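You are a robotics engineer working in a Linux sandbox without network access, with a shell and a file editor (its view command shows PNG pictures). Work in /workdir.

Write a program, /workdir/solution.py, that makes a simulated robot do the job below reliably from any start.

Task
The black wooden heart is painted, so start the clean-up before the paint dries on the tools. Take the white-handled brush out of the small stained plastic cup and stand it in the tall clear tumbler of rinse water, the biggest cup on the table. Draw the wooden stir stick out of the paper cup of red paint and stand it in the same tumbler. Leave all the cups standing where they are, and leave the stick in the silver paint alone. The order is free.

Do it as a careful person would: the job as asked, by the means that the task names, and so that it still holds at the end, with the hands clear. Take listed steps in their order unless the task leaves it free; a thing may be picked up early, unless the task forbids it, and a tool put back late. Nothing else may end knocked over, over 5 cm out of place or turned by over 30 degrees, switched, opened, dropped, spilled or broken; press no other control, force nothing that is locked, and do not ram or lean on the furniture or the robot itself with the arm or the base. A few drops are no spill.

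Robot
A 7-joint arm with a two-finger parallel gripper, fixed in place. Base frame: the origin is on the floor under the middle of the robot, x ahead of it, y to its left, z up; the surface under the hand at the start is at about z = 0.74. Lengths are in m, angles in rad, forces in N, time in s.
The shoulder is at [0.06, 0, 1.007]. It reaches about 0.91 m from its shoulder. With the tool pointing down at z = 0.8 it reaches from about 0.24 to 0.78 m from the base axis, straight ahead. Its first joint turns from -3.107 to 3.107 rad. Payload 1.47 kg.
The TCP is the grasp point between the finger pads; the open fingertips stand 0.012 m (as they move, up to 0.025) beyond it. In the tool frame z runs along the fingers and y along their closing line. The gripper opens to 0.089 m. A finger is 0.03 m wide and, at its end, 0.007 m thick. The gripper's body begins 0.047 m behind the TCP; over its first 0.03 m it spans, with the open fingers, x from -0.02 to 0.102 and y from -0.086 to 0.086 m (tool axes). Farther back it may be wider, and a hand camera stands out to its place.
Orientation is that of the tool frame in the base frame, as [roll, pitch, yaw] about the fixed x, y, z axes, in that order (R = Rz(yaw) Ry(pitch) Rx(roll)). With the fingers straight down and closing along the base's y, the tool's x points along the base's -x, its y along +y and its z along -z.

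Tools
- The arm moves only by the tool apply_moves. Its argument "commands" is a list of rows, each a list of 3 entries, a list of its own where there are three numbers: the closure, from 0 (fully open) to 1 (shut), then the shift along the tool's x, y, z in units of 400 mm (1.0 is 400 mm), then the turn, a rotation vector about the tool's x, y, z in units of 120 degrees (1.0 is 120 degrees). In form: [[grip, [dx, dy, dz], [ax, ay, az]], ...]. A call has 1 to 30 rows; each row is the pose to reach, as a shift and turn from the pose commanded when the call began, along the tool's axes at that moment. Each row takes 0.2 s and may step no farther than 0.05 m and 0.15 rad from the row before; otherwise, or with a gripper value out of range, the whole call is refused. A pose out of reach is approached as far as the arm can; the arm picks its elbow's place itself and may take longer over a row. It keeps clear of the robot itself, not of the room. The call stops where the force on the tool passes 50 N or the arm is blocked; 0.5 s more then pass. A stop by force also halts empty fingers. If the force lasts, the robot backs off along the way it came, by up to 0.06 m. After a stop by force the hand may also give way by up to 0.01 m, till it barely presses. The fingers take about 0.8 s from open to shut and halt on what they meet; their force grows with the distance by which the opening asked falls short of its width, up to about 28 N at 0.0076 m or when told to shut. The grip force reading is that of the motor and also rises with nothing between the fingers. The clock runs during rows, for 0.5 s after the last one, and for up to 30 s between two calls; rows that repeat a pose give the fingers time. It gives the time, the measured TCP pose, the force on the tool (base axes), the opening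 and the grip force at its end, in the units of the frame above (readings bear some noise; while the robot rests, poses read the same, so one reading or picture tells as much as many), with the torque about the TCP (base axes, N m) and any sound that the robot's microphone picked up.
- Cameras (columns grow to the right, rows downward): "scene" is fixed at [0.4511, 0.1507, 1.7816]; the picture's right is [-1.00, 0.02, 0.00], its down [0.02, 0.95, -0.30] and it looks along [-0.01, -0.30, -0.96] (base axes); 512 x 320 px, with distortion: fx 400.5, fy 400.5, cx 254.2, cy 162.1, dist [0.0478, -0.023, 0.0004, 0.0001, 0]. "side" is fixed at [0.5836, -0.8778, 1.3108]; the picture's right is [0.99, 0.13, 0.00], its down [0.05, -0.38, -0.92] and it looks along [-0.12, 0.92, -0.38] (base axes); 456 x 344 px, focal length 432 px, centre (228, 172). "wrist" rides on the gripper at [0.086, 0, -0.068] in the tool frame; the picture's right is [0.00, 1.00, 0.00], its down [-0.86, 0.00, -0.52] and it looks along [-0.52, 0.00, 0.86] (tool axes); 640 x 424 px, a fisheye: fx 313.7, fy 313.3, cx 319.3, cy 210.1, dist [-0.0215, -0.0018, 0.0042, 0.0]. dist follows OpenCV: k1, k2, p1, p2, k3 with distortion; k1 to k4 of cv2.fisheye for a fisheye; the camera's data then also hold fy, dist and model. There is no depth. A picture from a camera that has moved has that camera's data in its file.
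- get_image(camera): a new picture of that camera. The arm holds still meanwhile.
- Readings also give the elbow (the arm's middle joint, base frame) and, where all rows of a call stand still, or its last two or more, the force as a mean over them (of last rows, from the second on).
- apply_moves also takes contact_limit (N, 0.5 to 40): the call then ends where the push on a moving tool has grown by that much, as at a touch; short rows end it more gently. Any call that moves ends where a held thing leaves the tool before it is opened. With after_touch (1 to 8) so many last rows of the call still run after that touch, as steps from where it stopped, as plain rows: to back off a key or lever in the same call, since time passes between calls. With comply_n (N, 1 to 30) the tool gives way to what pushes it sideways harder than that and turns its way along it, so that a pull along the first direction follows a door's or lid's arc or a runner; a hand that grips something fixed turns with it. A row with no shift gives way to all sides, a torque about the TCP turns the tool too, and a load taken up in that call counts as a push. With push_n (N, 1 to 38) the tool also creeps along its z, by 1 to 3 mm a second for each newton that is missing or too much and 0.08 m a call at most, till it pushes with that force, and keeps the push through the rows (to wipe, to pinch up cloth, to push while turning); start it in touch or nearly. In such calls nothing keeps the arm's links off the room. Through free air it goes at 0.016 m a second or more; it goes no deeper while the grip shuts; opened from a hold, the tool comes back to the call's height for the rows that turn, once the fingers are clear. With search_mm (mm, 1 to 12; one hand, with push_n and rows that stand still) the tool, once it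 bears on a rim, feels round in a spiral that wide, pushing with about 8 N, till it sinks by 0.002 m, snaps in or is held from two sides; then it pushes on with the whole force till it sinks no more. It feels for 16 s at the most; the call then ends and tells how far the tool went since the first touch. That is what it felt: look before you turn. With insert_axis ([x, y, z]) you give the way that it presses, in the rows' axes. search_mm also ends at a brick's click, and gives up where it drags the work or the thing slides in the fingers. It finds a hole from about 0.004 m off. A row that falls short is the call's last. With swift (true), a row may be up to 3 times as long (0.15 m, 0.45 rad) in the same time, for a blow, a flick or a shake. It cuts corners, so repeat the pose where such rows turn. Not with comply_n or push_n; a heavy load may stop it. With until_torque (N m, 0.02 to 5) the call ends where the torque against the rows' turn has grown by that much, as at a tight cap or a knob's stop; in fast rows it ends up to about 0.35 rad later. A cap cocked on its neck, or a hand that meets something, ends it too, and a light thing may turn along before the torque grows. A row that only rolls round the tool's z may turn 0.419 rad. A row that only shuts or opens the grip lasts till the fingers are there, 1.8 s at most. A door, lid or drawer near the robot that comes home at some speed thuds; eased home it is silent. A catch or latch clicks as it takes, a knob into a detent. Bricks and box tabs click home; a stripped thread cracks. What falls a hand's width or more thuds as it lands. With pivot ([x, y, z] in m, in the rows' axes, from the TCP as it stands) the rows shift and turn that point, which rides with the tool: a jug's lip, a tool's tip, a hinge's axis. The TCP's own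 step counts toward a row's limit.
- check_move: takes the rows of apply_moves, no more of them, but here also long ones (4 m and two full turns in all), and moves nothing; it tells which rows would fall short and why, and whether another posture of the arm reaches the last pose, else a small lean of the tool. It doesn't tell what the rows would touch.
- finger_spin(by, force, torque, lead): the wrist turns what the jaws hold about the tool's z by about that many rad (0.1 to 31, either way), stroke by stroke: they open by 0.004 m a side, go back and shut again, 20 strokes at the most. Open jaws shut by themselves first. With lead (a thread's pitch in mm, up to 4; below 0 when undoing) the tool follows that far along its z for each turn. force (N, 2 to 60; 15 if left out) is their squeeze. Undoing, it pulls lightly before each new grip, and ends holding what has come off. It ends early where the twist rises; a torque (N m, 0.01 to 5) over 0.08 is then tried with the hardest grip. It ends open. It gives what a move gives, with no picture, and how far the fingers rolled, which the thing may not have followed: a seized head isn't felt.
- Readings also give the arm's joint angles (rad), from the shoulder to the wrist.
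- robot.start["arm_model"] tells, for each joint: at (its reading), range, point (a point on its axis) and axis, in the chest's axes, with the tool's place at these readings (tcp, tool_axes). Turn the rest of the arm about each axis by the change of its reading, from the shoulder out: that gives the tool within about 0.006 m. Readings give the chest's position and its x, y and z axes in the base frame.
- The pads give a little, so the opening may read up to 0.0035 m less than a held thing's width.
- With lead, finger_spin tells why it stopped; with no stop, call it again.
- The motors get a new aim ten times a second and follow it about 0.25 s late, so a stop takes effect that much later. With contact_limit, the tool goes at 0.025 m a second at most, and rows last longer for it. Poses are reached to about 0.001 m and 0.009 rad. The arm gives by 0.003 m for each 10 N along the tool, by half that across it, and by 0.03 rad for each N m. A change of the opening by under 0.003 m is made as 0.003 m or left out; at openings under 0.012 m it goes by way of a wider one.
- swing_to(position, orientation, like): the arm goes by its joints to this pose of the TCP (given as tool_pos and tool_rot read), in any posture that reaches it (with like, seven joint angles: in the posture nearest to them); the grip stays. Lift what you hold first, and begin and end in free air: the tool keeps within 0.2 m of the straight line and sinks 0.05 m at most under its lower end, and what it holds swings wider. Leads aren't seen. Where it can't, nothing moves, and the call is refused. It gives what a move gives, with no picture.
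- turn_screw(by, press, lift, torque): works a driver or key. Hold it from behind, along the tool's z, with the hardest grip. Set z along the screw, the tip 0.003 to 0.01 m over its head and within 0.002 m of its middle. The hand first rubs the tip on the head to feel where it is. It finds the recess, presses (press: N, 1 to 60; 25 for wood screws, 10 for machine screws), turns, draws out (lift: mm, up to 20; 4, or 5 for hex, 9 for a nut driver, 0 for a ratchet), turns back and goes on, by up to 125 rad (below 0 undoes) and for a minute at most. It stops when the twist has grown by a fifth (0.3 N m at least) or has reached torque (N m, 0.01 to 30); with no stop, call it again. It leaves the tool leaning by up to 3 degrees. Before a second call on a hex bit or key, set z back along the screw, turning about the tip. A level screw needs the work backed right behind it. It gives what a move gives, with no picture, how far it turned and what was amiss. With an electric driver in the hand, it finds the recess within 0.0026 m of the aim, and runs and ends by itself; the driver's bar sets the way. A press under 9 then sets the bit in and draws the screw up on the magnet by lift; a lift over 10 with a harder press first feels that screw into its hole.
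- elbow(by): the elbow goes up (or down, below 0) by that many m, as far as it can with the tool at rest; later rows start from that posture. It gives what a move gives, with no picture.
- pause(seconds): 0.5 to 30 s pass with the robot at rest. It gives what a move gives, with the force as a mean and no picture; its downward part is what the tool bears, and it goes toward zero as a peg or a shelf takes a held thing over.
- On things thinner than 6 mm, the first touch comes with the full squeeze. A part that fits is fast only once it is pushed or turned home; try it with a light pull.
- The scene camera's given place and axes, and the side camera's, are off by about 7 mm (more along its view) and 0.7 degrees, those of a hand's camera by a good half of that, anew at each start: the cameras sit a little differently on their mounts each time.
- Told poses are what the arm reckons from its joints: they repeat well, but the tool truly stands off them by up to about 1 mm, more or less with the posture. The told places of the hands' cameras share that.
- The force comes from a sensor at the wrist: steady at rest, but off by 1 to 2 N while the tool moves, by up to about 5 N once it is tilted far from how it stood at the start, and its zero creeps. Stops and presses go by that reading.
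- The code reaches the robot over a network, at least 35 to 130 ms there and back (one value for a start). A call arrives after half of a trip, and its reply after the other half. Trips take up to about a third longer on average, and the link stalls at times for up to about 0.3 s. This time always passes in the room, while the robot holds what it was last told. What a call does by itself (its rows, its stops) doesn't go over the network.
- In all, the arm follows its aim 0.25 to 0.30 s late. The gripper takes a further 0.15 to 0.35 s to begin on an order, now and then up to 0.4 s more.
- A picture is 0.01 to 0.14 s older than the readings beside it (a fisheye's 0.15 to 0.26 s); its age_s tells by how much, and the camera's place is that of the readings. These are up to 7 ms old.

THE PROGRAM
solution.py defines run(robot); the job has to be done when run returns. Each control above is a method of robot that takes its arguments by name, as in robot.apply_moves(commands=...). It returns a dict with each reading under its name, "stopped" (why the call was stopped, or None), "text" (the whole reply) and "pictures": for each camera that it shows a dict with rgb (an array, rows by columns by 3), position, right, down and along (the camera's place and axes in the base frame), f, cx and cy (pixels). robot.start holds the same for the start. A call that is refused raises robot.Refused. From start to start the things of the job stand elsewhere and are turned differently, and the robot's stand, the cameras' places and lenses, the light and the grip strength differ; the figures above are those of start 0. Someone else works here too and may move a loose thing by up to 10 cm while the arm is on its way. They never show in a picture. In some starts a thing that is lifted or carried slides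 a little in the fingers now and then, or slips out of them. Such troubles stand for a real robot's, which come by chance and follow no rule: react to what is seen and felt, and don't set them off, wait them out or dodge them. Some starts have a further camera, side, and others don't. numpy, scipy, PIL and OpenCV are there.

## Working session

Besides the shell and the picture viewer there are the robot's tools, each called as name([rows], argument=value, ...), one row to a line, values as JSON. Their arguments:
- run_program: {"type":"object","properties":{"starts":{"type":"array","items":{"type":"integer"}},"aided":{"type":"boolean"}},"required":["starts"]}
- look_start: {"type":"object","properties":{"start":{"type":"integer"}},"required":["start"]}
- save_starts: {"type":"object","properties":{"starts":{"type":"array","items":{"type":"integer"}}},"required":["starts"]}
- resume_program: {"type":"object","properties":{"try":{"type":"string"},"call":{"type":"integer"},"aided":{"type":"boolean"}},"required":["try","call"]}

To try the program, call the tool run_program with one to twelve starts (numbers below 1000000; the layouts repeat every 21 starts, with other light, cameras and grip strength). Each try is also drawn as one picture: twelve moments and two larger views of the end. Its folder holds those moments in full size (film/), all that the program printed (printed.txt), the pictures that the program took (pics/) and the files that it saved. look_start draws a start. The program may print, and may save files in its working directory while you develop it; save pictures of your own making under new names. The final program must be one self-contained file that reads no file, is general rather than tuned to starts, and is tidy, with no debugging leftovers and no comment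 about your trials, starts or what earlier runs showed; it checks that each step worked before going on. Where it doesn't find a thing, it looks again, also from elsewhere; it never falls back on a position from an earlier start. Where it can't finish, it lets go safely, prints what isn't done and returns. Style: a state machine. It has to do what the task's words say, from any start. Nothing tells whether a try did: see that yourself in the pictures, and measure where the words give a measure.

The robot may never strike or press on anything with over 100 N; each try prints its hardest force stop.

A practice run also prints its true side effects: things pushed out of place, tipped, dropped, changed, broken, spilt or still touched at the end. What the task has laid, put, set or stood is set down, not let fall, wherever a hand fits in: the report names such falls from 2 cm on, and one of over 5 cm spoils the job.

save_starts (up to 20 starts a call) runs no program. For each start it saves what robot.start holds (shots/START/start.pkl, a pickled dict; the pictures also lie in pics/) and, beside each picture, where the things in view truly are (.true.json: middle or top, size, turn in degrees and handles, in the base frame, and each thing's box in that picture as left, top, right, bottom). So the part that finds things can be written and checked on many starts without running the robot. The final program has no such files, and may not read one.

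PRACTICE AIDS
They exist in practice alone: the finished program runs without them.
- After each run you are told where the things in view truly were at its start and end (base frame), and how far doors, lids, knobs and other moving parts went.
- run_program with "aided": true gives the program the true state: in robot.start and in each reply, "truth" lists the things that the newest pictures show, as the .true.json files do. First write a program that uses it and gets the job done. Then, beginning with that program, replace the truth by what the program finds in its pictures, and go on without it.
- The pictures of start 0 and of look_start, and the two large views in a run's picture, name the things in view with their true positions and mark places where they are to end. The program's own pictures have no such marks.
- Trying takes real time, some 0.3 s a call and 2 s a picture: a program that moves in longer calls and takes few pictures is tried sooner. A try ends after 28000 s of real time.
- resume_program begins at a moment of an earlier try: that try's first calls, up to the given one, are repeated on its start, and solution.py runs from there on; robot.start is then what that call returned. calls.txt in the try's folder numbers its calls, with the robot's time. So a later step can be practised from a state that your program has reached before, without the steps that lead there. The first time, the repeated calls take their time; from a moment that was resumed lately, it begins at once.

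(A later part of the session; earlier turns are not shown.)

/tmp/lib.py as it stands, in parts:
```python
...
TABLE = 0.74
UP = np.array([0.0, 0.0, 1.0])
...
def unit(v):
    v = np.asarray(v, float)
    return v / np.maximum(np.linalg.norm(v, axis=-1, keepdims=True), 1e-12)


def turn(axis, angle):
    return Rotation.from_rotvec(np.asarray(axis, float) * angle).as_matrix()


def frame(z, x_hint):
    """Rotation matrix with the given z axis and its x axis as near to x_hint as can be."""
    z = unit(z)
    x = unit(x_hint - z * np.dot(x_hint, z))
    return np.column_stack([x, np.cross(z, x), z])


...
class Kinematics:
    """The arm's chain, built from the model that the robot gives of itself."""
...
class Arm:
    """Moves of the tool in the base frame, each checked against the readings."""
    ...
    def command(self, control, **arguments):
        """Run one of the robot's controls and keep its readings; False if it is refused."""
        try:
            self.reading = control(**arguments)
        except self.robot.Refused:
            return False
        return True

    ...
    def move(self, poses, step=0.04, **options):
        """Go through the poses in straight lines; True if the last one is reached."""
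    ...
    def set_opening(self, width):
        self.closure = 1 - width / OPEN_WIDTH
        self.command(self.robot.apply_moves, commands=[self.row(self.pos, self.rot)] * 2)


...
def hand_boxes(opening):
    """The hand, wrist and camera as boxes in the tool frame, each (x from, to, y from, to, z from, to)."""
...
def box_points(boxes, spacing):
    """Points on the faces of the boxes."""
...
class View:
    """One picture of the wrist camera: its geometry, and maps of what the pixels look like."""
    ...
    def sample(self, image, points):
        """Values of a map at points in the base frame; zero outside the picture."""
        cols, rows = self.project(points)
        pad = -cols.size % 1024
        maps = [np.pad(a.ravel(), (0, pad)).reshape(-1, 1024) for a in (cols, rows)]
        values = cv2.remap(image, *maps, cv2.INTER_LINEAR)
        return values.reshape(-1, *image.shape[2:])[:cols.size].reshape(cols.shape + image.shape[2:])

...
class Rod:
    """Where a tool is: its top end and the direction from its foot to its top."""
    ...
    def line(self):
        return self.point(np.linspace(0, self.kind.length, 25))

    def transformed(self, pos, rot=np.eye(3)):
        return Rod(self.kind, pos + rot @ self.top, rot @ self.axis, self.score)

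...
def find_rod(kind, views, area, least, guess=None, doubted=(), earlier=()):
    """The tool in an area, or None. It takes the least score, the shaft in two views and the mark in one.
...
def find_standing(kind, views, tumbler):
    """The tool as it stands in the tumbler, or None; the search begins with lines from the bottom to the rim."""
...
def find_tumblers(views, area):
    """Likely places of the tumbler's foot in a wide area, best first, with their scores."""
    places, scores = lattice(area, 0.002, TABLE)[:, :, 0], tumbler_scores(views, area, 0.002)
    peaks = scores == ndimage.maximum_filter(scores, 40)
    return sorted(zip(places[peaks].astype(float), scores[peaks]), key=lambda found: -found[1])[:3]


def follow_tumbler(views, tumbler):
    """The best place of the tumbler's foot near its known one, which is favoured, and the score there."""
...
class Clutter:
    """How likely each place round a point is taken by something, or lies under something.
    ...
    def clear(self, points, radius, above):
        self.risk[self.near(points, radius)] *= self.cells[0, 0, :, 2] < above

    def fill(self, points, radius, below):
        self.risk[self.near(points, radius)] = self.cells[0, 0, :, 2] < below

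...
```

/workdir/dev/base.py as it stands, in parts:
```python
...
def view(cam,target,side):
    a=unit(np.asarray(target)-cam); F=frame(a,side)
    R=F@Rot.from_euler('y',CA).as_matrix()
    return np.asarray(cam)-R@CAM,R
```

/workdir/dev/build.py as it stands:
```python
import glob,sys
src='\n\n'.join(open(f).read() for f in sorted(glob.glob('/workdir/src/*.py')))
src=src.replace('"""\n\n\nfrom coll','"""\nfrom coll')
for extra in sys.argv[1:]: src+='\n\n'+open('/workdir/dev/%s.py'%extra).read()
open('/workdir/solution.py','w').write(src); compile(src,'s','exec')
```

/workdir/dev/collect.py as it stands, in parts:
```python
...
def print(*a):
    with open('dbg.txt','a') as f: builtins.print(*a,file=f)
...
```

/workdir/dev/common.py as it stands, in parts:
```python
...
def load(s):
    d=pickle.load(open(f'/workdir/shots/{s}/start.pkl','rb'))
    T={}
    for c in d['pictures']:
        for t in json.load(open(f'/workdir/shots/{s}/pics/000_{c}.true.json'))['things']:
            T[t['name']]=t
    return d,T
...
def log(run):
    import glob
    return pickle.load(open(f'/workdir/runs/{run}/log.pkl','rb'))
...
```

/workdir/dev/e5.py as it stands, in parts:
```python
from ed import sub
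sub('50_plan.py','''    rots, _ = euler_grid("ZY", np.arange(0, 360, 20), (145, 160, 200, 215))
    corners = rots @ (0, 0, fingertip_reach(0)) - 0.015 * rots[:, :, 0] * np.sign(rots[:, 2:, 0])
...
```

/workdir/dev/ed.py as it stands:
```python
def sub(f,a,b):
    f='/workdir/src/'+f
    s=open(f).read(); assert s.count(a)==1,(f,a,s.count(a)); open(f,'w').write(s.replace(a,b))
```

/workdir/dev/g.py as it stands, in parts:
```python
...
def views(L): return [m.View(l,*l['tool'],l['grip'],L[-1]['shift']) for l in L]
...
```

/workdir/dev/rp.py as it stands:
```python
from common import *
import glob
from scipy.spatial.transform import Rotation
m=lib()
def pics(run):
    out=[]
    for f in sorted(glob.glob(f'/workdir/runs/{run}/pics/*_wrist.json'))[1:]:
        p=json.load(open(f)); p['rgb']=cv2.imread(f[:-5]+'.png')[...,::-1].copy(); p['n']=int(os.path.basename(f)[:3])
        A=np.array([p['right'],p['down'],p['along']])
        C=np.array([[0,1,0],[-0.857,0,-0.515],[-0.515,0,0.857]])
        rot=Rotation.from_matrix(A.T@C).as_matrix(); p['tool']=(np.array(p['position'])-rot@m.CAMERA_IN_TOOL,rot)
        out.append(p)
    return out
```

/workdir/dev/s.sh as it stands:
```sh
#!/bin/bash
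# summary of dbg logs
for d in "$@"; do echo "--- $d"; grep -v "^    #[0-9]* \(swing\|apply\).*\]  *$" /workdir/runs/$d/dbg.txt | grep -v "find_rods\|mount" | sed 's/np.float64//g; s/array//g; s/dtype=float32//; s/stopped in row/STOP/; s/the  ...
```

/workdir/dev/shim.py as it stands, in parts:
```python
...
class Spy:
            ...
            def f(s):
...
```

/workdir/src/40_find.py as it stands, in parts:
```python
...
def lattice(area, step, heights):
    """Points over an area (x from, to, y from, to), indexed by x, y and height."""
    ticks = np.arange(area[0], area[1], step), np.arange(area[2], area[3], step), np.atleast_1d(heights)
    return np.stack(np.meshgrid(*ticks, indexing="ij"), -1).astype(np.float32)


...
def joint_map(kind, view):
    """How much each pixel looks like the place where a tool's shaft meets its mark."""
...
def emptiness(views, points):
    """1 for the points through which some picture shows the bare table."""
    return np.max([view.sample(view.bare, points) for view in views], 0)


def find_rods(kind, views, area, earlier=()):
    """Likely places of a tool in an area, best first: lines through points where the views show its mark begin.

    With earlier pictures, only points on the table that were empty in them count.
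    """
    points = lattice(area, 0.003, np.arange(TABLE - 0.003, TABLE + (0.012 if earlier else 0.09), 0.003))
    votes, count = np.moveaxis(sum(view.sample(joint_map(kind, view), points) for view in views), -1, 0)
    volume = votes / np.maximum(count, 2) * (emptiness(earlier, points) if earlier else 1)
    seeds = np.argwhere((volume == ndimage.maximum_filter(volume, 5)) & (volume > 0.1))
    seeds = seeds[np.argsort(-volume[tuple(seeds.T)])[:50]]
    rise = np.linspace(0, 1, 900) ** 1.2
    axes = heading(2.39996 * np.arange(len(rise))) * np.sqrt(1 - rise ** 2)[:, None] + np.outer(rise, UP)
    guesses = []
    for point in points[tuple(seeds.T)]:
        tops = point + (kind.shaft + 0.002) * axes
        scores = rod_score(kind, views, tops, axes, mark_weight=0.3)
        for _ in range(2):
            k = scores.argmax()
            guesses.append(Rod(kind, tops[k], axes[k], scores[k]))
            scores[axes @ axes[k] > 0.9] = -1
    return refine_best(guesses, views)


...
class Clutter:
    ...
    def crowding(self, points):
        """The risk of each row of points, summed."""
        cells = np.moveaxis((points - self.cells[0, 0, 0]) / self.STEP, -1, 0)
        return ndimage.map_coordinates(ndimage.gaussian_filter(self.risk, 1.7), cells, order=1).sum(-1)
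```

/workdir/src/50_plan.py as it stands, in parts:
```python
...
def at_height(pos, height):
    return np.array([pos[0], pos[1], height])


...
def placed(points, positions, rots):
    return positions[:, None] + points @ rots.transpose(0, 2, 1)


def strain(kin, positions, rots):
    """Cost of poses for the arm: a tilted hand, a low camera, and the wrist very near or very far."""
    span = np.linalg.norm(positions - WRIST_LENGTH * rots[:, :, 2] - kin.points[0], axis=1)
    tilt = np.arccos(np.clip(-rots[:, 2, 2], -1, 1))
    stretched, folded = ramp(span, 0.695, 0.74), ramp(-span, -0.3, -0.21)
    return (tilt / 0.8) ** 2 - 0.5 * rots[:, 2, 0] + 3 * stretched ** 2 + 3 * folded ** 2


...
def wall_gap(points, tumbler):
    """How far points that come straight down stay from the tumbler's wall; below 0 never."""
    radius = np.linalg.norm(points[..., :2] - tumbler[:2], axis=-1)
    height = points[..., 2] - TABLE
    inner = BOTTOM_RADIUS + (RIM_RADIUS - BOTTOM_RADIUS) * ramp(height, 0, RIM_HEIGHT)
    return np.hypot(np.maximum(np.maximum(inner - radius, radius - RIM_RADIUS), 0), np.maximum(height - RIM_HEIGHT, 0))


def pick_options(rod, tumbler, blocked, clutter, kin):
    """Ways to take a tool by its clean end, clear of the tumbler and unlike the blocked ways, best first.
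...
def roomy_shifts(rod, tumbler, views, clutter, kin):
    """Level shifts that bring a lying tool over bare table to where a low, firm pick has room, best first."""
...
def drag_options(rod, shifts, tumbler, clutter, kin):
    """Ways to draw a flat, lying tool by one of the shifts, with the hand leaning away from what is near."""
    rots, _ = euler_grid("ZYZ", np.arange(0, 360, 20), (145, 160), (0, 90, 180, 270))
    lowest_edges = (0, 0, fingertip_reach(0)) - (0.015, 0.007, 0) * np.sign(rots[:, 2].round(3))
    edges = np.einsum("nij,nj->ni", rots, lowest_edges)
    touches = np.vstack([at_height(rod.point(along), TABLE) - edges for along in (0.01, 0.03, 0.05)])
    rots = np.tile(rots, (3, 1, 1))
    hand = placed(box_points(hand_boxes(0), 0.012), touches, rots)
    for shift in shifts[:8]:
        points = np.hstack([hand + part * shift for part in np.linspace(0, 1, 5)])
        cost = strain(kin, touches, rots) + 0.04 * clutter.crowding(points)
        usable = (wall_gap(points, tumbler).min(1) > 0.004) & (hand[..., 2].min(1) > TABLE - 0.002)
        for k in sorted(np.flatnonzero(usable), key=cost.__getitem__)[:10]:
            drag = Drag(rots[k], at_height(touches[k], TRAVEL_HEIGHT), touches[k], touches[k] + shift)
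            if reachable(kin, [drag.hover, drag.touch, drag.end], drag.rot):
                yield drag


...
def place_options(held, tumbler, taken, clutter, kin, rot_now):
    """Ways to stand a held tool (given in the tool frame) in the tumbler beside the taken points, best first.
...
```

```bash
cd /workdir; free -m; cat /sys/fs/cgroup/memory.max /sys/fs/cgroup/memory.peak /sys/fs/cgroup/memory.events 2>/dev/null; dmesg 2>/dev/null | tail -5; cat dev/common.py | head -30; python3 dev/build.py; cd dev; cat > u5.py <<'E'
import sys,pickle,glob,time,tracemalloc,resource
from rp import *
import numpy as np
from itertools import islice
def T(name,f):
    tracemalloc.start(); t=time.time(); r=f(); c,p=tracemalloc.get_traced_memory(); tracemalloc.stop()
    print('%-16s %.1fs peak %4d MB kept %3d MB rss %d'%(name,time.time()-t,p/1e6,c/1e6,resource.getrusage(0).ru_maxrss/1e3)); return r
run=sys.argv[1]
L=pickle.load(open('/workdir/runs/%s/log.pkl'%run,'rb'))
st=pickle.load(open(sorted(glob.glob('/workdir/shots/*/start.pkl'))[0],'rb')); kin=m.Kinematics(st)
idx=[i for i,p in enumerate(L) if p['tag']=='locate' and p['rod'][0][2]<0.765]
i=idx[1]; j=max(k for k in range(1,i) if L[k]['tag']=='survey' and L[k-1]['tag']!='survey')
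allv=[m.View(p,*p['tool'],p['grip'],L[i]['shift']) for p in L[:i+1]]; views=allv[j:]
rod=m.Rod(m.STICK,*L[i]['rod']); tumbler=L[i]['tumbler']
print(len(views),len(m.box_points(m.hand_boxes(0),0.012)))
r0=T('find_rod',lambda:m.find_rod(m.STICK,allv[:4],m.WORKSPACE,0.45))
b0=T('find_rod brush',lambda:m.find_rod(m.BRUSH,allv[:4],m.WORKSPACE,0.45))
T('find_rod earlier',lambda:m.find_rod(m.STICK,views[:4],m.WORKSPACE,0.45,earlier=allv[:6]))
T('tumblers',lambda:m.find_tumblers(allv[:4],m.WORKSPACE))
T('follow',lambda:m.follow_tumbler(allv[:3],tumbler))
T('standing',lambda:m.find_standing(m.STICK,allv[:3],tumbler))
cl=T('clutter',lambda:m.Clutter(views,rod.top)); cl.clear(rod.line(),0.012,rod.top[2]-0.04); cl.fill([tumbler],m.RIM_RADIUS+0.01,m.TABLE+0.12)
T('pick stick',lambda:list(islice(m.pick_options(r0,tumbler,[],cl,kin),5)))
pk=T('pick brush',lambda:list(islice(m.pick_options(b0,tumbler,[],cl,kin),5)))[0]
held=b0.transformed(-pk.rot.T@pk.grasp,pk.rot.T)
T('place',lambda:list(islice(m.place_options(held,tumbler,[],cl,kin,pk.rot),8)))
sh=T('roomy',lambda:m.roomy_shifts(rod,tumbler,allv,cl,kin))
T('drag',lambda:list(islice(m.drag_options(rod,sh,tumbler,cl,kin),5)))
E
python3 u5.py 041_start153
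```

```text
               total        used        free      shared  buff/cache   available
Mem:            3984         346        3378          13         491        3637
Swap:              0           0           0
import pickle, json, numpy as np, cv2, os
def load(s):
    d=pickle.load(open(f'/workdir/shots/{s}/start.pkl','rb'))
    T={}
    for c in d['pictures']:
        for t in json.load(open(f'/workdir/shots/{s}/pics/000_{c}.true.json'))['things']:
            T[t['name']]=t
    return d,T
def save(n,im): cv2.imwrite(f'/workdir/v/{n}.png',np.ascontiguousarray(im[...,::-1]) if im.ndim==3 else im)
def up(im,k): return cv2.resize(im,None,fx=k,fy=k,interpolation=cv2.INTER_CUBIC)
def log(run):
    import glob
    return pickle.load(open(f'/workdir/runs/{run}/log.pkl','rb'))
def grid(ims,n,size=None):
    size=size or (ims[0].shape[1],ims[0].shape[0])
    ims=[cv2.resize(i,size) if (i.shape[1],i.shape[0])!=size else i for i in ims]
    while len(ims)%n: ims.append(ims[0]*0)
    return np.vstack([np.hstack(ims[i:i+n]) for i in range(0,len(ims),n)])
import glob
def lib():
    import types
    m=types.ModuleType('m'); src=''.join(open(f).read()+'\n\n' for f in sorted(glob.glob('/workdir/src/*.py')))
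    import sys; sys.modules['m']=m; open('/tmp/lib.py','w').write(src); exec(compile(src,'/tmp/lib.py','exec'),m.__dict__); return m
def truth(L,name):
    for l in L[::-1]:
        tr=l['truth']; tr=tr['things'] if isinstance(tr,dict) else tr
        for t in tr:
            if t['name']==name: return t
def taxis(t):
    az=np.radians(t['yaw']-90); k=np.radians(t['tilt']); return np.array([np.cos(az)*np.sin(k),np.sin(az)*np.sin(k),np.cos(k)])
6 2536
find_rod         8.3s peak  353 MB kept  34 MB rss 479
find_rod brush   8.3s peak  335 MB kept  17 MB rss 501
find_rod earlier 9.5s peak  353 MB kept  49 MB rss 537
tumblers         2.5s peak   37 MB kept   2 MB rss 537
follow           0.4s peak   13 MB kept   0 MB rss 537
standing         3.5s peak   79 MB kept   0 MB rss 537
clutter          0.4s peak   83 MB kept  21 MB rss 537
pick stick       0.1s peak   21 MB kept   0 MB rss 537
pick brush       1.1s peak  330 MB kept   0 MB rss 614
place            1.0s peak  101 MB kept   0 MB rss 614
roomy            0.3s peak   48 MB kept  21 MB rss 614
drag             1.1s peak  420 MB kept   0 MB rss 753
```

```bash
cd /workdir/dev; cat > e6.py <<'E'
from ed import sub
sub('40_find.py','''    return np.stack(np.meshgrid(*ticks, indexing="ij"), -1).astype(np.float32)
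''','''    return np.stack(np.meshgrid(*map(np.float32, ticks), indexing="ij", copy=False), -1)
''')
sub('40_find.py','''    votes, count = np.moveaxis(sum(view.sample(joint_map(kind, view), points) for view in views), -1, 0)
    volume = votes / np.maximum(count, 2) * (emptiness(earlier, points) if earlier else 1)
''','''    joints = [joint_map(kind, view) for view in views]

    def agreement(slab):
        votes, count = np.moveaxis(sum(view.sample(joint, slab) for view, joint in zip(views, joints)), -1, 0)
        return votes / np.maximum(count, 2) * (emptiness(earlier, slab) if earlier else 1)

    volume = np.array([agreement(slab) for slab in points])
''')
sub('40_find.py','''        cells = np.moveaxis((points - self.cells[0, 0, 0]) / self.STEP, -1, 0)
        return ndimage.map_coordinates(ndimage.gaussian_filter(self.risk, 1.7), cells, order=1).sum(-1)
''','''        risk, corner = ndimage.gaussian_filter(self.risk, 1.7), self.cells[0, 0, 0]
        return np.array([ndimage.map_coordinates(risk, (row - corner).T / self.STEP, order=1).sum() for row in points])
''')
sub('50_plan.py','''    return positions[:, None] + points @ rots.transpose(0, 2, 1)
''','''    return np.float32(positions)[:, None] + np.float32(points) @ np.float32(rots).transpose(0, 2, 1)
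''')
sub('50_plan.py','''    radius = np.linalg.norm(points[..., :2] - tumbler[:2], axis=-1)
''','''    radius = np.hypot(points[..., 0] - float(tumbler[0]), points[..., 1] - float(tumbler[1]))
''')
sub('50_plan.py','''        points = np.hstack([hand + part * shift for part in np.linspace(0, 1, 5)])
        cost = strain(kin, touches, rots) + 0.04 * clutter.crowding(points)
        usable = (wall_gap(points, tumbler).min(1) > 0.004) & (hand[..., 2].min(1) > TABLE - 0.002)
''','''        cost, usable = strain(kin, touches, rots), hand[..., 2].min(1) > TABLE - 0.002
        for part in np.linspace(0, shift, 5):
            cost += 0.04 * clutter.crowding(hand + part)
            usable &= wall_gap(hand + part, tumbler).min(1) > 0.004
''')
E
python3 e6.py; python3 u5.py 041_start153; python3 u2.py 041_start152 030_start160 041_start153 041_start154 | cut -c1-120
```

```text
6 2536
find_rod         8.3s peak  154 MB kept  34 MB rss 283
find_rod brush   7.6s peak  136 MB kept  17 MB rss 315
find_rod earlier 10.5s peak  154 MB kept  49 MB rss 349
tumblers         2.6s peak   37 MB kept   2 MB rss 349
follow           0.5s peak   13 MB kept   0 MB rss 349
standing         3.1s peak   79 MB kept   0 MB rss 349
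clutter          0.2s peak   83 MB kept  21 MB rss 349
pick stick       0.1s peak   10 MB kept   0 MB rss 349
pick brush       0.7s peak  165 MB kept   0 MB rss 439
place            0.6s peak   75 MB kept   0 MB rss 439
roomy            0.2s peak   37 MB kept  21 MB rss 439
drag             0.6s peak   52 MB kept   0 MB rss 439
041_start152 [ 0.413 -0.288  0.732] [-0.71 -0.7  -0.  ] [ 0.386 -0.238  0.74 ] slant [] 43 shifts [[0.10000000149011612,
     [ 0.1  -0.03  0.  ] z [-0.57  0.   -0.82] 0.8s then slant [np.float64(55.0)]
030_start160 [ 0.273 -0.214  0.739] [-0.78 -0.62 -0.01] [ 0.288 -0.146  0.74 ] slant [] 43 shifts [[0.11999999731779099,
     [ 0.12 -0.03  0.  ] z [ 0.1   0.56 -0.82] 0.7s then slant [np.float64(65.0)]
041_start153 [ 0.365 -0.186  0.734] [-0.76 -0.65 -0.03] [ 0.366 -0.08   0.74 ] slant [np.float64(60.0)] 69 shifts [[0.11
     [ 0.12 -0.    0.  ] z [ 0.06  0.34 -0.94] 0.9s then slant [np.float64(55.0)]
041_start154 [ 0.378 -0.227  0.737] [-0.41 -0.91 -0.02] [ 0.372 -0.068  0.74 ] slant [np.float64(65.0)] 97 shifts [[0.07
     [0.08 0.03 0.  ] z [-0.34  0.   -0.94] 0.8s then slant [np.float64(45.0)]
```

```bash
cd /workdir; for r in 156 163 166 167; do W=175 dev/s.sh 044_start$r | grep -v "find_tumblers\|'brush'\|follow_tum\|find_standing\|REFUSED swing\|== survey\|== locate\|== confirm\|find_shift" | sed -n '/HOOK/,$p'; done
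```

```text
HOOK slip stir stick 0.4
{'name': 'red stir stick', 'centre': [0.381, -0.171, 0.741], 'size': [0.01, 0.002, 0.114], 'yaw': -19.0, 'tilt': 90, 'foot_top_z': [0.74, 0.742]} [ 0.266 -0.062 0.74 ]
 find_rod 28.1s ('stir stick', '0.79 mid [ 0.381 -0.171 0.74 ] ax [-0.33 -0.94 -0.04] err [-0. 0.0005 -0.0012]')
 find_rod 1.9s ('stir stick', '0.86 mid [ 0.381 -0.169 0.744] ax [-0.33 -0.94 -0.02] err [0.0004 0.0024 0.003 ]')
== approach stir stick 88.8
 pick z [ 0.1891 0.3698 -0.9097] x [0.4141 0.8099 0.4153] slant 67.0
== drag stir stick 88.8
 #56 apply 118.0 [0.3826, -0.1703, 0.7704] [-0.6, 0.1, -0.0, 2.6, 0.7, 0.6, -2.2] 0.0 [-0.5, 0.6, 0.4] STOP 12: touch
 find_rod 1.7s ('stir stick', '0.85 mid [ 0.453 -0.146 0.741] ax [-0.33 -0.95 -0.02] err [ 0.0001 0.0014 -0.0001]')
== approach stir stick 131.5
 pick z [ 0.2349 0.6807 -0.6939] x [0.2263 0.656 0.72 ] slant 45.0
== grasp stir stick 147.9
 #73 apply 153.4 [0.443, -0.1772, 0.7682] [-0.8, 0.5, 0.0, 2.1, 0.8, 1.1, -2.6] 0.036 [-0.1, 0.4, -0.4] STOP 5: touch
== draw stir stick 156.7
 #77 apply 160.1 [0.4095, -0.1614, 0.9703] [-0.8, -0.0, -0.0, 2.2, 0.7, 1.5, -2.3] 0.0 [-0.3, 0.9, -0.8] STOP 5: the held thing left the tool; the commanded pose is now the me
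 find_rod 5.4s ('stir stick', '0.78 mid [ 0.407 -0.18 0.741] ax [-0.39 -0.92 -0.05] err [ 0.0008 0.0017 -0. ]')
 find_rod 1.2s ('stir stick', '0.82 mid [ 0.406 -0.181 0.742] ax [-0.39 -0.92 -0.02] err [0.0001 0.0013 0.0006]')
== approach stir stick 198.2
 pick z [ 0.2349 0.6807 -0.6939] x [0.2263 0.656 0.72 ] slant 45.0
== drag stir stick 198.2
 #103 apply 220.3 [0.3873, -0.2297, 0.7704] [-0.5, 0.2, -0.0, 2.6, -0.8, 0.4, 2.0] 0.0 [-0.1, 0.3, 1.5] STOP 12: touch
 find_rod 1.4s ('stir stick', '0.84 mid [ 0.477 -0.134 0.739] ax [-0.38 -0.92 -0.01] err [-0.0007 0.0014 -0.0022]')
== approach stir stick 233.3
 pick z [ 0.2969 0.7123 -0.636 ] x [0.2447 0.587 0.7717] slant 40.0
== grasp stir stick 248.4
 #120 apply 253.6 [0.4647, -0.1642, 0.7676] [-0.8, 0.5, 0.1, 2.1, 0.9, 1.1, -2.6] 0.036 [0.2, 1.2, 0.0] STOP 6: touch
== draw stir stick 256.7
 #123 apply 258.3 [0.4642, -0.1625, 0.8329] [-0.8, 0.3, 0.0, 2.2, 0.9, 1.2, -2.5] 0.0 [-0.1, 1.3, -0.8] STOP 7: the held thing left the tool; the commanded pose is now the mea
 find_rod 5.2s ('stir stick', '0.80 mid [ 0.478 -0.139 0.739] ax [-0.35 -0.94 -0.02] err [-0.0003 0.0014 -0.0017]')
 find_rod 1.4s ('stir stick', '0.85 mid [ 0.477 -0.139 0.741] ax [-0.35 -0.94 -0.01] err [-0.0005 0.0015 0. ]')
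== approach stir stick 294.9
 pick z [ 0.2867 0.7736 -0.5651] x [0.1964 0.5299 0.825 ] slant 35.0
== grasp stir stick 311.5
 #152 apply 316.9 [0.4669, -0.1698, 0.7667] [-0.8, 0.6, 0.0, 2.0, 0.9, 1.2, -2.6] 0.0364 [0.1, 0.9, -0.3] STOP 6: touch
== draw stir stick 319.9
== carry stir stick 324.1
 inhand middle true [-0.0017 -0.0007 0.0419] est [-0.0015 -0.0013 0.0432]
 place z [-0.2281 -0.0047 -0.9736] x [ 0.9736 -0.0033 -0.2281] axis [-0.3746 0. 0.9272] foot [0.0169 0. 0.012 ]
== lower stir stick 328.7
 inhand middle true [-0.0027 -0.0005 0.0423] est [-0.0015 -0.0013 0.0432]
 inhand middle true [-0.0024 -0.0002 0.0418] est [-0.0015 -0.0013 0.0432]
== release stir stick 338.5
== choose brush 352.2
== choose 352.2
HOOK slip stir stick 0.7
{'name': 'red stir stick', 'centre': [0.327, -0.207, 0.741], 'size': [0.01, 0.002, 0.114], 'yaw': -41.0, 'tilt': 90, 'foot_top_z': [0.74, 0.742]} [ 0.322 -0.152 0.74 ]
 find_rod 25.5s ('stir stick', '0.62 mid [ 0.329 -0.209 0.742] ax [-0.67 -0.74 -0.04] err [ 0.002 -0.0018 0.0006]')
 find_rod 1.5s ('stir stick', '0.66 mid [ 0.326 -0.209 0.74 ] ax [-0.67 -0.74 -0.08] err [-0.0012 -0.0024 -0.0008]')
== approach stir stick 96.1
 pick z [ 0.1885 0.3844 -0.9037] x [0.3979 0.8114 0.4281] slant 70.0
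== drag stir stick 96.1
 #56 apply 124.2 [0.2958, -0.2453, 0.7711] [-0.7, 0.4, -0.0, 2.1, -0.0, 1.2, -0.1] 0.0 [0.3, -1.5, 0.4] STOP 12: touch
 find_rod 1.8s ('stir stick', '0.81 mid [ 0.449 -0.35 0.74 ] ax [-0.6 -0.8 -0.02] err [-0.0002 0.0006 -0.0006]')
== approach stir stick 140.4
 pick z [ 0.1885 0.3844 -0.9037] x [0.3979 0.8114 0.4281] slant 66.0
== drag stir stick 140.4
 #70 apply 161.9 [0.4203, -0.3934, 0.7683] [-0.7, 0.4, -0.1, 2.1, -0.6, 0.4, 1.5] 0.0 [0.0, 1.5, 0.6] STOP 14: touch
 find_rod 3.6s ('stir stick', '0.80 mid [ 0.409 -0.319 0.742] ax [-0.62 -0.78 -0.04] err [0.0022 0.0004 0.0008]')
 find_rod 3.2s ('stir stick', '0.82 mid [ 0.409 -0.319 0.744] ax [-0.63 -0.78 -0.03] err [0.0024 0.0004 0.0031]')
== approach stir stick 183.1
 pick z [ 0.2341 0.2915 -0.9275] x [-0.5808 -0.7231 -0.3739] slant 70.0
== grasp stir stick 198.9
 #91 apply 204.6 [0.3875, -0.3438, 0.7687] [-1.0, 0.4, 0.0, 2.1, 0.5, 0.8, 0.9] 0.036 [0.6, -1.3, 0.4] STOP 5: touch
== draw stir stick 207.9
 #94 apply 209.9 [0.3887, -0.3397, 0.8446] [-0.9, 0.3, -0.0, 2.1, 0.5, 0.9, 1.0] 0.0 [0.4, -1.3, -0.2] STOP 7: the held thing left the tool; the commanded pose is now the meas
 find_rod 6.8s ('stir stick', '0.73 mid [ 0.345 -0.254 0.737] ax [ 0.93 -0.38 0.04] err [-0.0012 -0.0011 -0.0045]')
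 find_rod 1.3s ('stir stick', '0.79 mid [ 0.345 -0.254 0.739] ax [ 0.92 -0.38 0.01] err [-0.0012 -0.0007 -0.0024]')
== approach stir stick 249.3
 pick z [ 0.2341 0.2915 -0.9275] x [-0.5808 -0.7231 -0.3739] slant 96.0
== drag stir stick 249.3
 #120 apply 271.1 [0.3893, -0.2735, 0.7667] [-0.7, 0.4, -0.0, 2.1, 0.1, 1.0, -1.4] 0.0 [0.3, -1.3, 1.4] STOP 15: touch
 find_rod 1.6s ('stir stick', '0.78 mid [ 0.296 -0.251 0.742] ax [ 0.92 -0.38 -0. ] err [-0.0033 0.0005 0.0014]')
== approach stir stick 292.8
 pick z [ 0.2341 0.2915 -0.9275] x [-0.5808 -0.7231 -0.3739] slant 96.0
== drag stir stick 292.8
 #145 apply 316.5 [0.3405, -0.271, 0.7666] [-0.8, 0.3, -0.0, 2.2, 0.1, 0.9, -1.4] 0.0 [0.1, -1.1, 1.4] STOP 14: touch
 find_rod 1.3s ('stir stick', '0.78 mid [ 0.249 -0.276 0.742] ax [ 0.91 -0.41 -0.02] err [-0.0019 -0.0002 0.0005]')
== approach stir stick 333.3
 pick z [-0.6537 0.2981 -0.6955] x [-0.6329 0.2886 0.7185] slant 45.0
== grasp stir stick 348.8
 #168 apply 354.3 [0.2798, -0.2877, 0.7682] [-0.7, 0.6, -0.1, 1.9, -0.2, 1.4, 2.9] 0.036 [-0.3, -1.3, -0.2] STOP 5: touch
== draw stir stick 357.5
 #172 apply 361.7 [0.238, -0.2446, 1.0505] [-0.6, 0.0, -0.1, 1.8, -0.2, 2.0, 2.8] 0.0 [-0.3, -1.2, -0.2] STOP 8: the held thing left the tool; the commanded pose is now the me
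 find_rod 5.2s ('stir stick', None)
 find_rod 11.2s ('stir stick', None)
 find_rod 14.2s ('stir stick', '0.35 mid [ 0.604 -0.203 0.8 ] ax [ 0.84 -0.5 -0.22] err [0.6171 0.0945 0.7992]')
 find_rod 1.9s ('stir stick', '0.39 mid [ 0.607 -0.207 0.8 ] ax [ 0.76 -0.5 -0.42] err [0.6199 0.0907 0.7987]')
== approach stir stick 460.2
 pick z [-0.6537 0.2981 -0.6955] x [-0.6329 0.2886 0.7185] slant 63.0
== choose brush 460.2
== choose 460.2
HOOK slip stir stick 0.55
{'name': 'red stir stick', 'centre': [0.445, -0.438, 0.741], 'size': [0.01, 0.002, 0.114], 'yaw': -16.0, 'tilt': 90, 'foot_top_z': [0.74, 0.742]} [ 0.416 -0.536 0.74 ]
 find_rod 9.9s ('stir stick', '0.51 mid [ 0.447 -0.439 0.735] ax [-0.27 -0.96 0.04] err [ 0.0015 -0.0006 -0.0061]')
 find_rod 9.4s ('stir stick', '0.86 mid [ 0.446 -0.437 0.741] ax [-0.27 -0.96 -0.02] err [0.0006 0.0007 0.0001]')
== approach stir stick 87.1
 pick z [ 0.1811 0.4016 -0.8977] x [0.3691 0.8183 0.4406] slant 66.0
== drag stir stick 87.1
 #53 apply 110.3 [0.4462, -0.4443, 0.7663] [-0.8, 0.8, 0.0, 1.4, -0.3, 1.2, -2.2] 0.0 [-0.4, 0.3, 1.2] STOP 15: touch
 find_rod 1.9s ('stir stick', '0.86 mid [ 0.399 -0.382 0.739] ax [-0.26 -0.97 -0. ] err [ 0.0005 0.0002 -0.0025]')
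 find_rod 1.9s ('stir stick', '0.88 mid [ 0.4 -0.381 0.741] ax [-0.27 -0.96 -0.02] err [ 0.001 0.0011 -0.0004]')
== approach stir stick 137.7
 pick z [ 0.1811 0.4016 -0.8977] x [0.3691 0.8183 0.4406] slant 65.0
== drag stir stick 137.7
 #72 apply 159.7 [0.4036, -0.386, 0.77] [-0.8, 0.4, -0.1, 2.1, 0.7, 0.6, -1.8] 0.0 [0.0, 0.7, 0.7] STOP 14: touch
 find_rod 2.7s ('stir stick', '0.89 mid [ 0.523 -0.263 0.74 ] ax [-0.26 -0.96 0.02] err [ 0.0017 0.0021 -0.0006]')
== approach stir stick 175.1
 pick z [ 0.0859 0.3136 -0.9457] x [-0.2499 -0.912 -0.3252] slant 70.0
== grasp stir stick 191.4
 #88 apply 193.6 [0.5092, -0.308, 0.8132] [-0.7, 0.5, -0.0, 1.8, 0.4, 1.0, 0.9] 0.036 [0.1, 0.8, 0.1] STOP 3: touch
 find_rod 2.6s ('stir stick', '0.88 mid [ 0.523 -0.263 0.741] ax [-0.27 -0.96 0.02] err [ 0.0016 0.002 -0.0002]')
== approach stir stick 202.5
 #100 apply 219.8 [0.5075, -0.3182, 0.8178] [-0.8, 0.6, 0.0, 1.6, 0.4, 1.2, -2.3] 0.0364 [-0.1, 0.6, -0.2] STOP 9: touch
 pick z [ 0.0859 0.3136 -0.9457] x [-0.2499 -0.912 -0.3252] slant 70.0
 find_rod 1.6s ('stir stick', '0.88 mid [ 0.522 -0.264 0.739] ax [-0.27 -0.96 -0. ] err [ 0.0014 0.0007 -0.0021]')
== approach stir stick 228.7
 #111 apply 244.6 [0.5057, -0.324, 0.8144] [-0.8, 0.7, -0.0, 1.5, 0.6, 1.3, 0.7] 0.0356 [0.0, 0.6, -0.2] STOP 10: touch
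 pick z [ 0.0859 0.3136 -0.9457] x [-0.2499 -0.912 -0.3252] slant 71.0
 find_rod 1.8s ('stir stick', '0.89 mid [ 0.522 -0.264 0.74 ] ax [-0.27 -0.96 -0. ] err [ 0.0009 0.0008 -0.0011]')
== approach stir stick 252.2
 #122 apply 269.0 [0.5035, -0.33, 0.8146] [-0.9, 0.8, 0.0, 1.4, 0.6, 1.5, -2.4] 0.0364 [0.2, 0.8, 0.2] STOP 11: touch
 pick z [ 0.0859 0.3136 -0.9457] x [-0.2499 -0.912 -0.3252] slant 71.0
 find_rod 1.4s ('stir stick', '0.88 mid [ 0.522 -0.263 0.741] ax [-0.27 -0.96 0.01] err [ 0.0007 0.0016 -0. ]')
== approach stir stick 278.0
 pick z [ 0.0859 0.3136 -0.9457] x [-0.2499 -0.912 -0.3252] slant 48.0
== choose brush 278.0
== choose 278.0
HOOK slip stir stick 0.55
{'name': 'red stir stick', 'centre': [0.348, -0.117, 0.741], 'size': [0.01, 0.002, 0.114], 'yaw': -29.0, 'tilt': 90, 'foot_top_z': [0.74, 0.742]} [ 0.292 -0.01 0.74 ]
 find_rod 13.2s ('stir stick', '0.77 mid [ 0.348 -0.116 0.742] ax [-0.49 -0.87 0.03] err [-0.0004 0.0014 0.0006]')
 find_rod 4.5s ('stir stick', '0.82 mid [ 0.347 -0.117 0.748] ax [-0.49 -0.87 -0.03] err [-0.001 0.0003 0.0071]')
== approach stir stick 88.7
 pick z [ 0.175 0.3674 -0.9134] x [0.3928 0.8247 0.407 ] slant 68.0
== drag stir stick 88.7
 #53 apply 115.0 [0.3466, -0.118, 0.7701] [-0.4, -0.0, -0.1, 2.8, 0.7, 0.5, -2.2] 0.0 [0.5, 0.0, 0.7] STOP 12: touch
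 find_rod 2.9s ('stir stick', '0.84 mid [ 0.468 -0.047 0.744] ax [-0.51 -0.86 -0.04] err [-0.0018 0.0005 0.0028]')
== approach stir stick 129.6
 pick z [ 0.3766 0.6307 -0.6785] x [0.3478 0.5825 0.7346] slant 45.0
== grasp stir stick 146.2
 #70 apply 151.6 [0.453, -0.077, 0.768] [-0.6, 0.3, 0.1, 2.4, 1.2, 0.9, -2.6] 0.0364 [0.5, 0.0, 0.7] STOP 6: touch
== draw stir stick 154.9
 #74 apply 157.5 [0.4532, -0.0732, 0.8451] [-0.6, 0.1, 0.0, 2.5, 1.1, 1.0, -2.4] 0.0 [0.9, -0.7, -0.1] STOP 1: the held thing left the tool; the commanded pose is now the meas
 find_rod 10.0s ('stir stick', '0.77 mid [ 0.469 -0.061 0.742] ax [-0.48 -0.88 -0.03] err [-0.0002 0.0026 0.0013]')
 find_rod 2.2s ('stir stick', '0.84 mid [ 0.467 -0.063 0.744] ax [-0.47 -0.88 -0.02] err [-0.0018 0.0007 0.0029]')
== approach stir stick 199.7
 pick z [ 0.3766 0.6307 -0.6785] x [0.3478 0.5825 0.7346] slant 44.0
== drag stir stick 199.7
 #100 apply 220.6 [0.4483, -0.0998, 0.7703] [-0.3, 0.2, -0.0, 2.5, 0.7, 0.5, -2.1] 0.0 [0.7, 0.3, 0.6] STOP 12: touch
 find_rod 2.2s ('stir stick', '0.85 mid [ 0.492 -0.063 0.744] ax [-0.47 -0.88 -0.03] err [-0.0017 0.0008 0.003 ]')
== approach stir stick 232.4
 pick z [ 0.3458 0.642 -0.6842] x [0.3245 0.6024 0.7292] slant 45.0
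== grasp stir stick 249.0
 #117 apply 254.7 [0.4787, -0.0933, 0.7678] [-0.6, 0.4, 0.0, 2.3, 1.1, 0.9, -2.6] 0.0364 [0.7, -0.6, 0.7] STOP 6: touch
== draw stir stick 258.0
 #120 apply 259.8 [0.4789, -0.0902, 0.8345] [-0.6, 0.2, 0.0, 2.4, 1.0, 1.0, -2.4] 0.0 [0.8, -0.4, -0.1] STOP 7: the held thing left the tool; the commanded pose is now the mea
 find_rod 5.2s ('stir stick', '0.81 mid [ 0.51 -0.064 0.744] ax [-0.22 -0.97 -0.08] err [-0.0008 0.0016 0.0027]')
 find_rod 2.2s ('stir stick', '0.85 mid [ 0.509 -0.066 0.741] ax [-0.23 -0.97 0.03] err [-0.002 -0.0002 -0.0001]')
== approach stir stick 298.1
 pick z [ 0.1712 0.726 -0.666 ] x [0.1529 0.6482 0.7459] slant 40.0
== grasp stir stick 315.7
 #149 apply 321.2 [0.5032, -0.0992, 0.7677] [-0.6, 0.5, 0.1, 2.1, 0.9, 1.1, -2.5] 0.0364 [1.2, -0.3, 0.6] STOP 5: touch
== draw stir stick 324.4
== carry stir stick 328.8
 #155 apply 331.6 [0.4179, -0.0731, 1.0518] [-0.7, -0.3, 0.1, 2.2, 0.7, 1.5, -1.8] 0.0 [1.2, -0.3, 0.1] STOP 4: the held thing left the tool; the commanded pose is now the mea
 find_rod 4.0s ('stir stick', None)
 find_rod 9.3s ('stir stick', '0.38 mid [ 0.61 -0.1 0.804] ax [ 0.77 0.39 -0.51] err [ 0.156 -0.0682 0.0595]')
 find_rod 1.4s ('stir stick', None)
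== choose brush 390.2
== choose 390.2
```

```bash
cd /workdir; cat > dev/pinch3.py <<'E'
import builtins
def run(robot):
    arm=Arm(robot); out=open('dbg.txt','w')
    def say(*a): builtins.print(*a,file=out,flush=True)
    def truth():
        for cam in ('wrist','scene'):
            tr=robot.get_image(camera=cam)['truth']; tr=tr['things'] if isinstance(tr,dict) else tr
            t=[t for t in tr if t['name']=='red stir stick']
            if t: break
        if not t: return None
        t=t[0]; az=np.radians(t['yaw']-90)
        return np.array(t['centre']),np.array([np.cos(az),np.sin(az),0]),t
    rng=np.random.default_rng(1)
    HOME=np.array([0.36,-0.40,0]); U0=np.array([-0.6,-0.8,0])
    for n,(slant,press,width,at) in enumerate(TRIALS):
        found=truth()
        if not found: say('lost'); return
        c,u,t=found
        if u@U0<0: u=-u
        if u@U0<0.5: say('turned'); 
        def rot_for(u):
            s=np.radians(slant); z=-(u*np.cos(s)+UP*np.sin(s)); y=unit(np.cross(UP,u)); y=y*np.sign(y@arm.rot[:,1]); return frame(z,np.cross(y,z))
        rot=rot_for(turn(UP,rng.normal()*0.025)@u)
        grip=c+u*(0.057-at)+rot[:,1]*rng.uniform(-0.002,0.002)
        tips=box_points(hand_boxes(0.01)[:6:5],1); g=at_height(grip,TABLE+0.003-(tips@rot[2]).min())
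        arm.set_opening(0.03)
        if not (arm.move([(g+0.02*UP,rot)],step=0.03) and arm.move([(g,rot)],step=0.01)): say('blocked'); return
        arm.move([(g-0.01*UP,rot)],step=0.001,contact_limit=2.5)
        if press: arm.move([(arm.pos-press*UP,rot)],step=0.001)
        arm.set_opening(width); p=arm.pos.copy()
        r=arm.reading; line=[slant,press,width,at,t['yaw'],'z',r['tool_pos'][2],'w',r['grip_width'],'gf',r['gripper_force'],'F',r['ft_force'][2],'|']
        held=lambda: arm.width>0.0088
        h=at_height(HOME,p[2]); r0=rot_for(U0); X=np.array([0.04,0,0])
        def rest(): arm.command(robot.pause,seconds=6)
        phases=[('lift',lambda:arm.move([(p+0.012*UP,rot)],step=0.003)),('home',lambda:arm.move([(h+0.012*UP,r0)],step=0.004)),('rest',rest),
                ('slowup',lambda:arm.move([(h+0.075*UP,r0)],step=0.004)),('rest',rest),
                ('slowx',lambda:arm.move([(h+0.075*UP+X,r0),(h+0.075*UP-X,r0),(h+0.03*UP,r0)],step=0.006)),
                ('medz',lambda:arm.move([(h+0.075*UP,r0),(h+0.015*UP,r0)]*3,step=0.012)),
                ('fastx',lambda:arm.move([(h+0.015*UP+X,r0),(h+0.015*UP-X,r0)]*7,step=0.04))]
        for name,f in phases:
            f()
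            if not held(): line+=['LOST in',name,arm.width]; break
        else: line.append('held'); arm.move([(h+0.002*UP,r0)],step=0.005)
        say(*line)
        arm.set_opening(0.03); arm.move([(arm.pos+0.05*UP,arm.rot)],step=0.03)
TRIALS=[(45,0.002,0,.024),(45,0.002,0.008,.024)]*12
E
python3 dev/build.py pinch3
```

```text
(no output)
```

resume_program(try="041_start156", call=53, aided=true)

```text
start 156: the program ran to its end; ended at 1097 s after 398 calls; force stops 0; side effects: none; picture: runs/045_start156/film.png
truly, at the start (base frame, m): art brush middle [0.822, -0.017, 0.814], turned 179.0 degrees; rinse cup middle [0.266, -0.061, 0.795], turned 17.0 degrees; red stir stick middle [0.577, -0.104, 0.791], turned -20.0 degrees; gold paint flip lid middle [0.532, -0.304, 0.836], turned to -0.0 degrees (shut 0.0, open 150.0); gold paint cap middle [0.532, -0.304, 0.824], turned -1.0 degrees; pearl paint flip lid middle [0.557, -0.248, 0.836], turned to -0.0 degrees (shut 0.0, open 150.0); pearl paint cap middle [0.557, -0.248, 0.824], turned -5.0 degrees; gold paint bottle middle [0.532, -0.304, 0.784], turned -1.0 degrees; pearl paint bottle middle [0.557, -0.248, 0.784], turned -5.0 degrees
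truly, at the end (base frame, m): art brush middle [0.822, -0.017, 0.814], turned 179.0 degrees; rinse cup middle [0.266, -0.061, 0.795], turned 17.0 degrees; red stir stick middle [0.349, -0.374, 0.741], turned -36.0 degrees; gold paint flip lid middle [0.532, -0.304, 0.836], turned to -0.0 degrees (shut 0.0, open 150.0); gold paint cap middle [0.532, -0.304, 0.824], turned -1.0 degrees; gold paint bottle middle [0.532, -0.304, 0.784], turned -1.0 degrees; pearl paint flip lid middle [0.557, -0.248, 0.836], turned to -0.0 degrees (shut 0.0, open 150.0); pearl paint cap middle [0.557, -0.248, 0.824], turned -5.0 degrees; pearl paint bottle middle [0.557, -0.248, 0.784], turned -5.0 degrees; portion cup middle [0.691, -0.449, 0.766], turned 157.0 degrees; portion cup middle [0.694, -0.321, 0.766], turned 161.0 degrees; red paint cup middle [0.585, -0.089, 0.768], turned -6.0 degrees; painted heart middle [0.747, -0.407, 0.795], turned -90.0 degrees; craft brush middle [0.448, -0.778, 0.744], turned 180.0 degrees; gold paint cup middle [0.647, -0.108, 0.768], turned -10.0 degrees; portion cup middle [0.805, -0.312, 0.766], turned 152.0 degrees
truly, parts that move: gold paint flip lid turns from 0 (shut) to 150 (open) degrees: -0 at the start, -0 to -0 on the way, -0 at the end; pearl paint flip lid turns from 0 (shut) to 150 (open) degrees: -0 at the start, -0 to -0 on the way, -0 at the end
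```

```bash
cd /workdir; cut -c1-150 runs/045_start156/dbg.txt
```

```text
45 0.002 0 0.024 -6.0 z 0.7686 w 0.0096 gf 27.8 F 5.0 | LOST in medz 0.0
45 0.002 0.008 0.024 -37.0 z 0.7687 w 0.0096 gf 18.3 F 3.5 | LOST in fastx 0.0081
45 0.002 0 0.024 -34.0 z 0.7687 w 0.0096 gf 28.0 F 3.3 | LOST in medz 0.0
45 0.002 0.008 0.024 -36.0 z 0.7686 w 0.0096 gf 19.2 F 4.8 | held
45 0.002 0 0.024 -37.0 z 0.7686 w 0.0096 gf 27.8 F 4.5 | LOST in medz 0.0
45 0.002 0.008 0.024 -35.0 z 0.7686 w 0.0096 gf 18.8 F 4.7 | LOST in fastx 0.0081
45 0.002 0 0.024 -37.0 z 0.7687 w 0.0096 gf 27.8 F 4.4 | LOST in slowup 0.0
45 0.002 0.008 0.024 -36.0 z 0.7685 w 0.0096 gf 19.1 F 4.5 | held
45 0.002 0 0.024 -37.0 z 0.7686 w 0.0096 gf 27.9 F 4.8 | LOST in home 0.0044
45 0.002 0.008 0.024 -37.0 z 0.7686 w 0.0096 gf 19.3 F 4.2 | LOST in fastx 0.0075
45 0.002 0 0.024 -38.0 z 0.7687 w 0.0096 gf 27.9 F 4.2 | LOST in slowx 0.0
45 0.002 0.008 0.024 -37.0 z 0.7687 w 0.0096 gf 19.2 F 4.7 | held
45 0.002 0 0.024 -37.0 z 0.7686 w 0.0096 gf 27.7 F 3.5 | LOST in slowup 0.0
45 0.002 0.008 0.024 -33.0 z 0.7686 w 0.0096 gf 18.3 F 4.6 | held
45 0.002 0 0.024 -38.0 z 0.7687 w 0.0096 gf 28.2 F 4.4 | LOST in lift 0.0
45 0.002 0.008 0.024 -33.0 z 0.7685 w 0.0096 gf 18.4 F 3.8 | held
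45 0.002 0 0.024 -37.0 z 0.7687 w 0.0096 gf 27.3 F 4.2 | LOST in medz 0.0
45 0.002 0.008 0.024 -48.0 z 0.7687 w 0.0096 gf 18.7 F 4.3 | LOST in slowup 0.0072
45 0.002 0 0.024 -42.0 z 0.7689 w 0.0096 gf 27.7 F 4.9 | LOST in fastx 0.0
45 0.002 0.008 0.024 -48.0 z 0.7687 w 0.0096 gf 19.1 F 4.2 | held
45 0.002 0 0.024 -36.0 z 0.7687 w 0.0096 gf 28.3 F 3.9 | LOST in slowup 0.0
45 0.002 0.008 0.024 -38.0 z 0.7686 w 0.0096 gf 19.6 F 3.8 | LOST in fastx 0.0036
45 0.002 0 0.024 -29.0 z 0.7687 w 0.0096 gf 27.6 F 2.6 | held
45 0.002 0.008 0.024 -36.0 z 0.7686 w 0.0096 gf 19.0 F 4.2 | LOST in fastx 0.0075
```

```bash
cd /workdir; sed -i -e 's/^TRIALS=.*/TRIALS=[(45,0.002,0.009,.024),(68,0.002,0.008,.024),(68,0.002,0.009,.024),(45,0.002,0.0094,.024)]*8/' -e "s/held=lambda: arm.width>0.0088/held=lambda: arm.width>0.0007 and arm.reading['gripper_force']>4/" -e "s/line+=\['LOST in',name,arm.width\]/line+=['LOST in',name,arm.width,arm.reading['gripper_force']]/" -e "s/('rest',rest),//g" dev/pinch3.py; python3 dev/build.py pinch3
```

```text
(no output)
```

resume_program(try="041_start156", call=53, aided=true)

```text
start 156: the program ran to its end; ended at 610 s after 348 calls; force stops 0; side effects: none; picture: runs/046_start156/film.png
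truly, at the start (base frame, m): art brush middle [0.822, -0.017, 0.814], turned 179.0 degrees; rinse cup middle [0.266, -0.061, 0.795], turned 17.0 degrees; red stir stick middle [0.577, -0.104, 0.791], turned -20.0 degrees; gold paint flip lid middle [0.532, -0.304, 0.836], turned to -0.0 degrees (shut 0.0, open 150.0); gold paint cap middle [0.532, -0.304, 0.824], turned -1.0 degrees; pearl paint flip lid middle [0.557, -0.248, 0.836], turned to -0.0 degrees (shut 0.0, open 150.0); pearl paint cap middle [0.557, -0.248, 0.824], turned -5.0 degrees; gold paint bottle middle [0.532, -0.304, 0.784], turned -1.0 degrees; pearl paint bottle middle [0.557, -0.248, 0.784], turned -5.0 degrees
truly, at the end (base frame, m): art brush middle [0.822, -0.017, 0.814], turned 179.0 degrees; rinse cup middle [0.266, -0.061, 0.795], turned 17.0 degrees; red stir stick middle [0.382, -0.369, 0.741], turned -33.0 degrees; gold paint cap middle [0.532, -0.304, 0.824], turned -1.0 degrees; gold paint flip lid middle [0.532, -0.304, 0.836], turned to -0.0 degrees (shut 0.0, open 150.0); gold paint bottle middle [0.532, -0.304, 0.784], turned -1.0 degrees; pearl paint flip lid middle [0.557, -0.248, 0.836], turned to -0.0 degrees (shut 0.0, open 150.0); pearl paint cap middle [0.557, -0.248, 0.824], turned -5.0 degrees; pearl paint bottle middle [0.557, -0.248, 0.784], turned -5.0 degrees; portion cup middle [0.691, -0.449, 0.766], turned 157.0 degrees; portion cup middle [0.694, -0.321, 0.766], turned 161.0 degrees; red paint cup middle [0.585, -0.089, 0.768], turned -6.0 degrees; craft brush middle [0.448, -0.778, 0.744], turned 180.0 degrees; painted heart middle [0.747, -0.407, 0.795], turned -90.0 degrees; gold paint cup middle [0.647, -0.108, 0.768], turned -10.0 degrees
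truly, parts that move: gold paint flip lid turns from 0 (shut) to 150 (open) degrees: -0 at the start, -0 to -0 on the way, -0 at the end; pearl paint flip lid turns from 0 (shut) to 150 (open) degrees: -0 at the start, -0 to -0 on the way, -0 at the end
```

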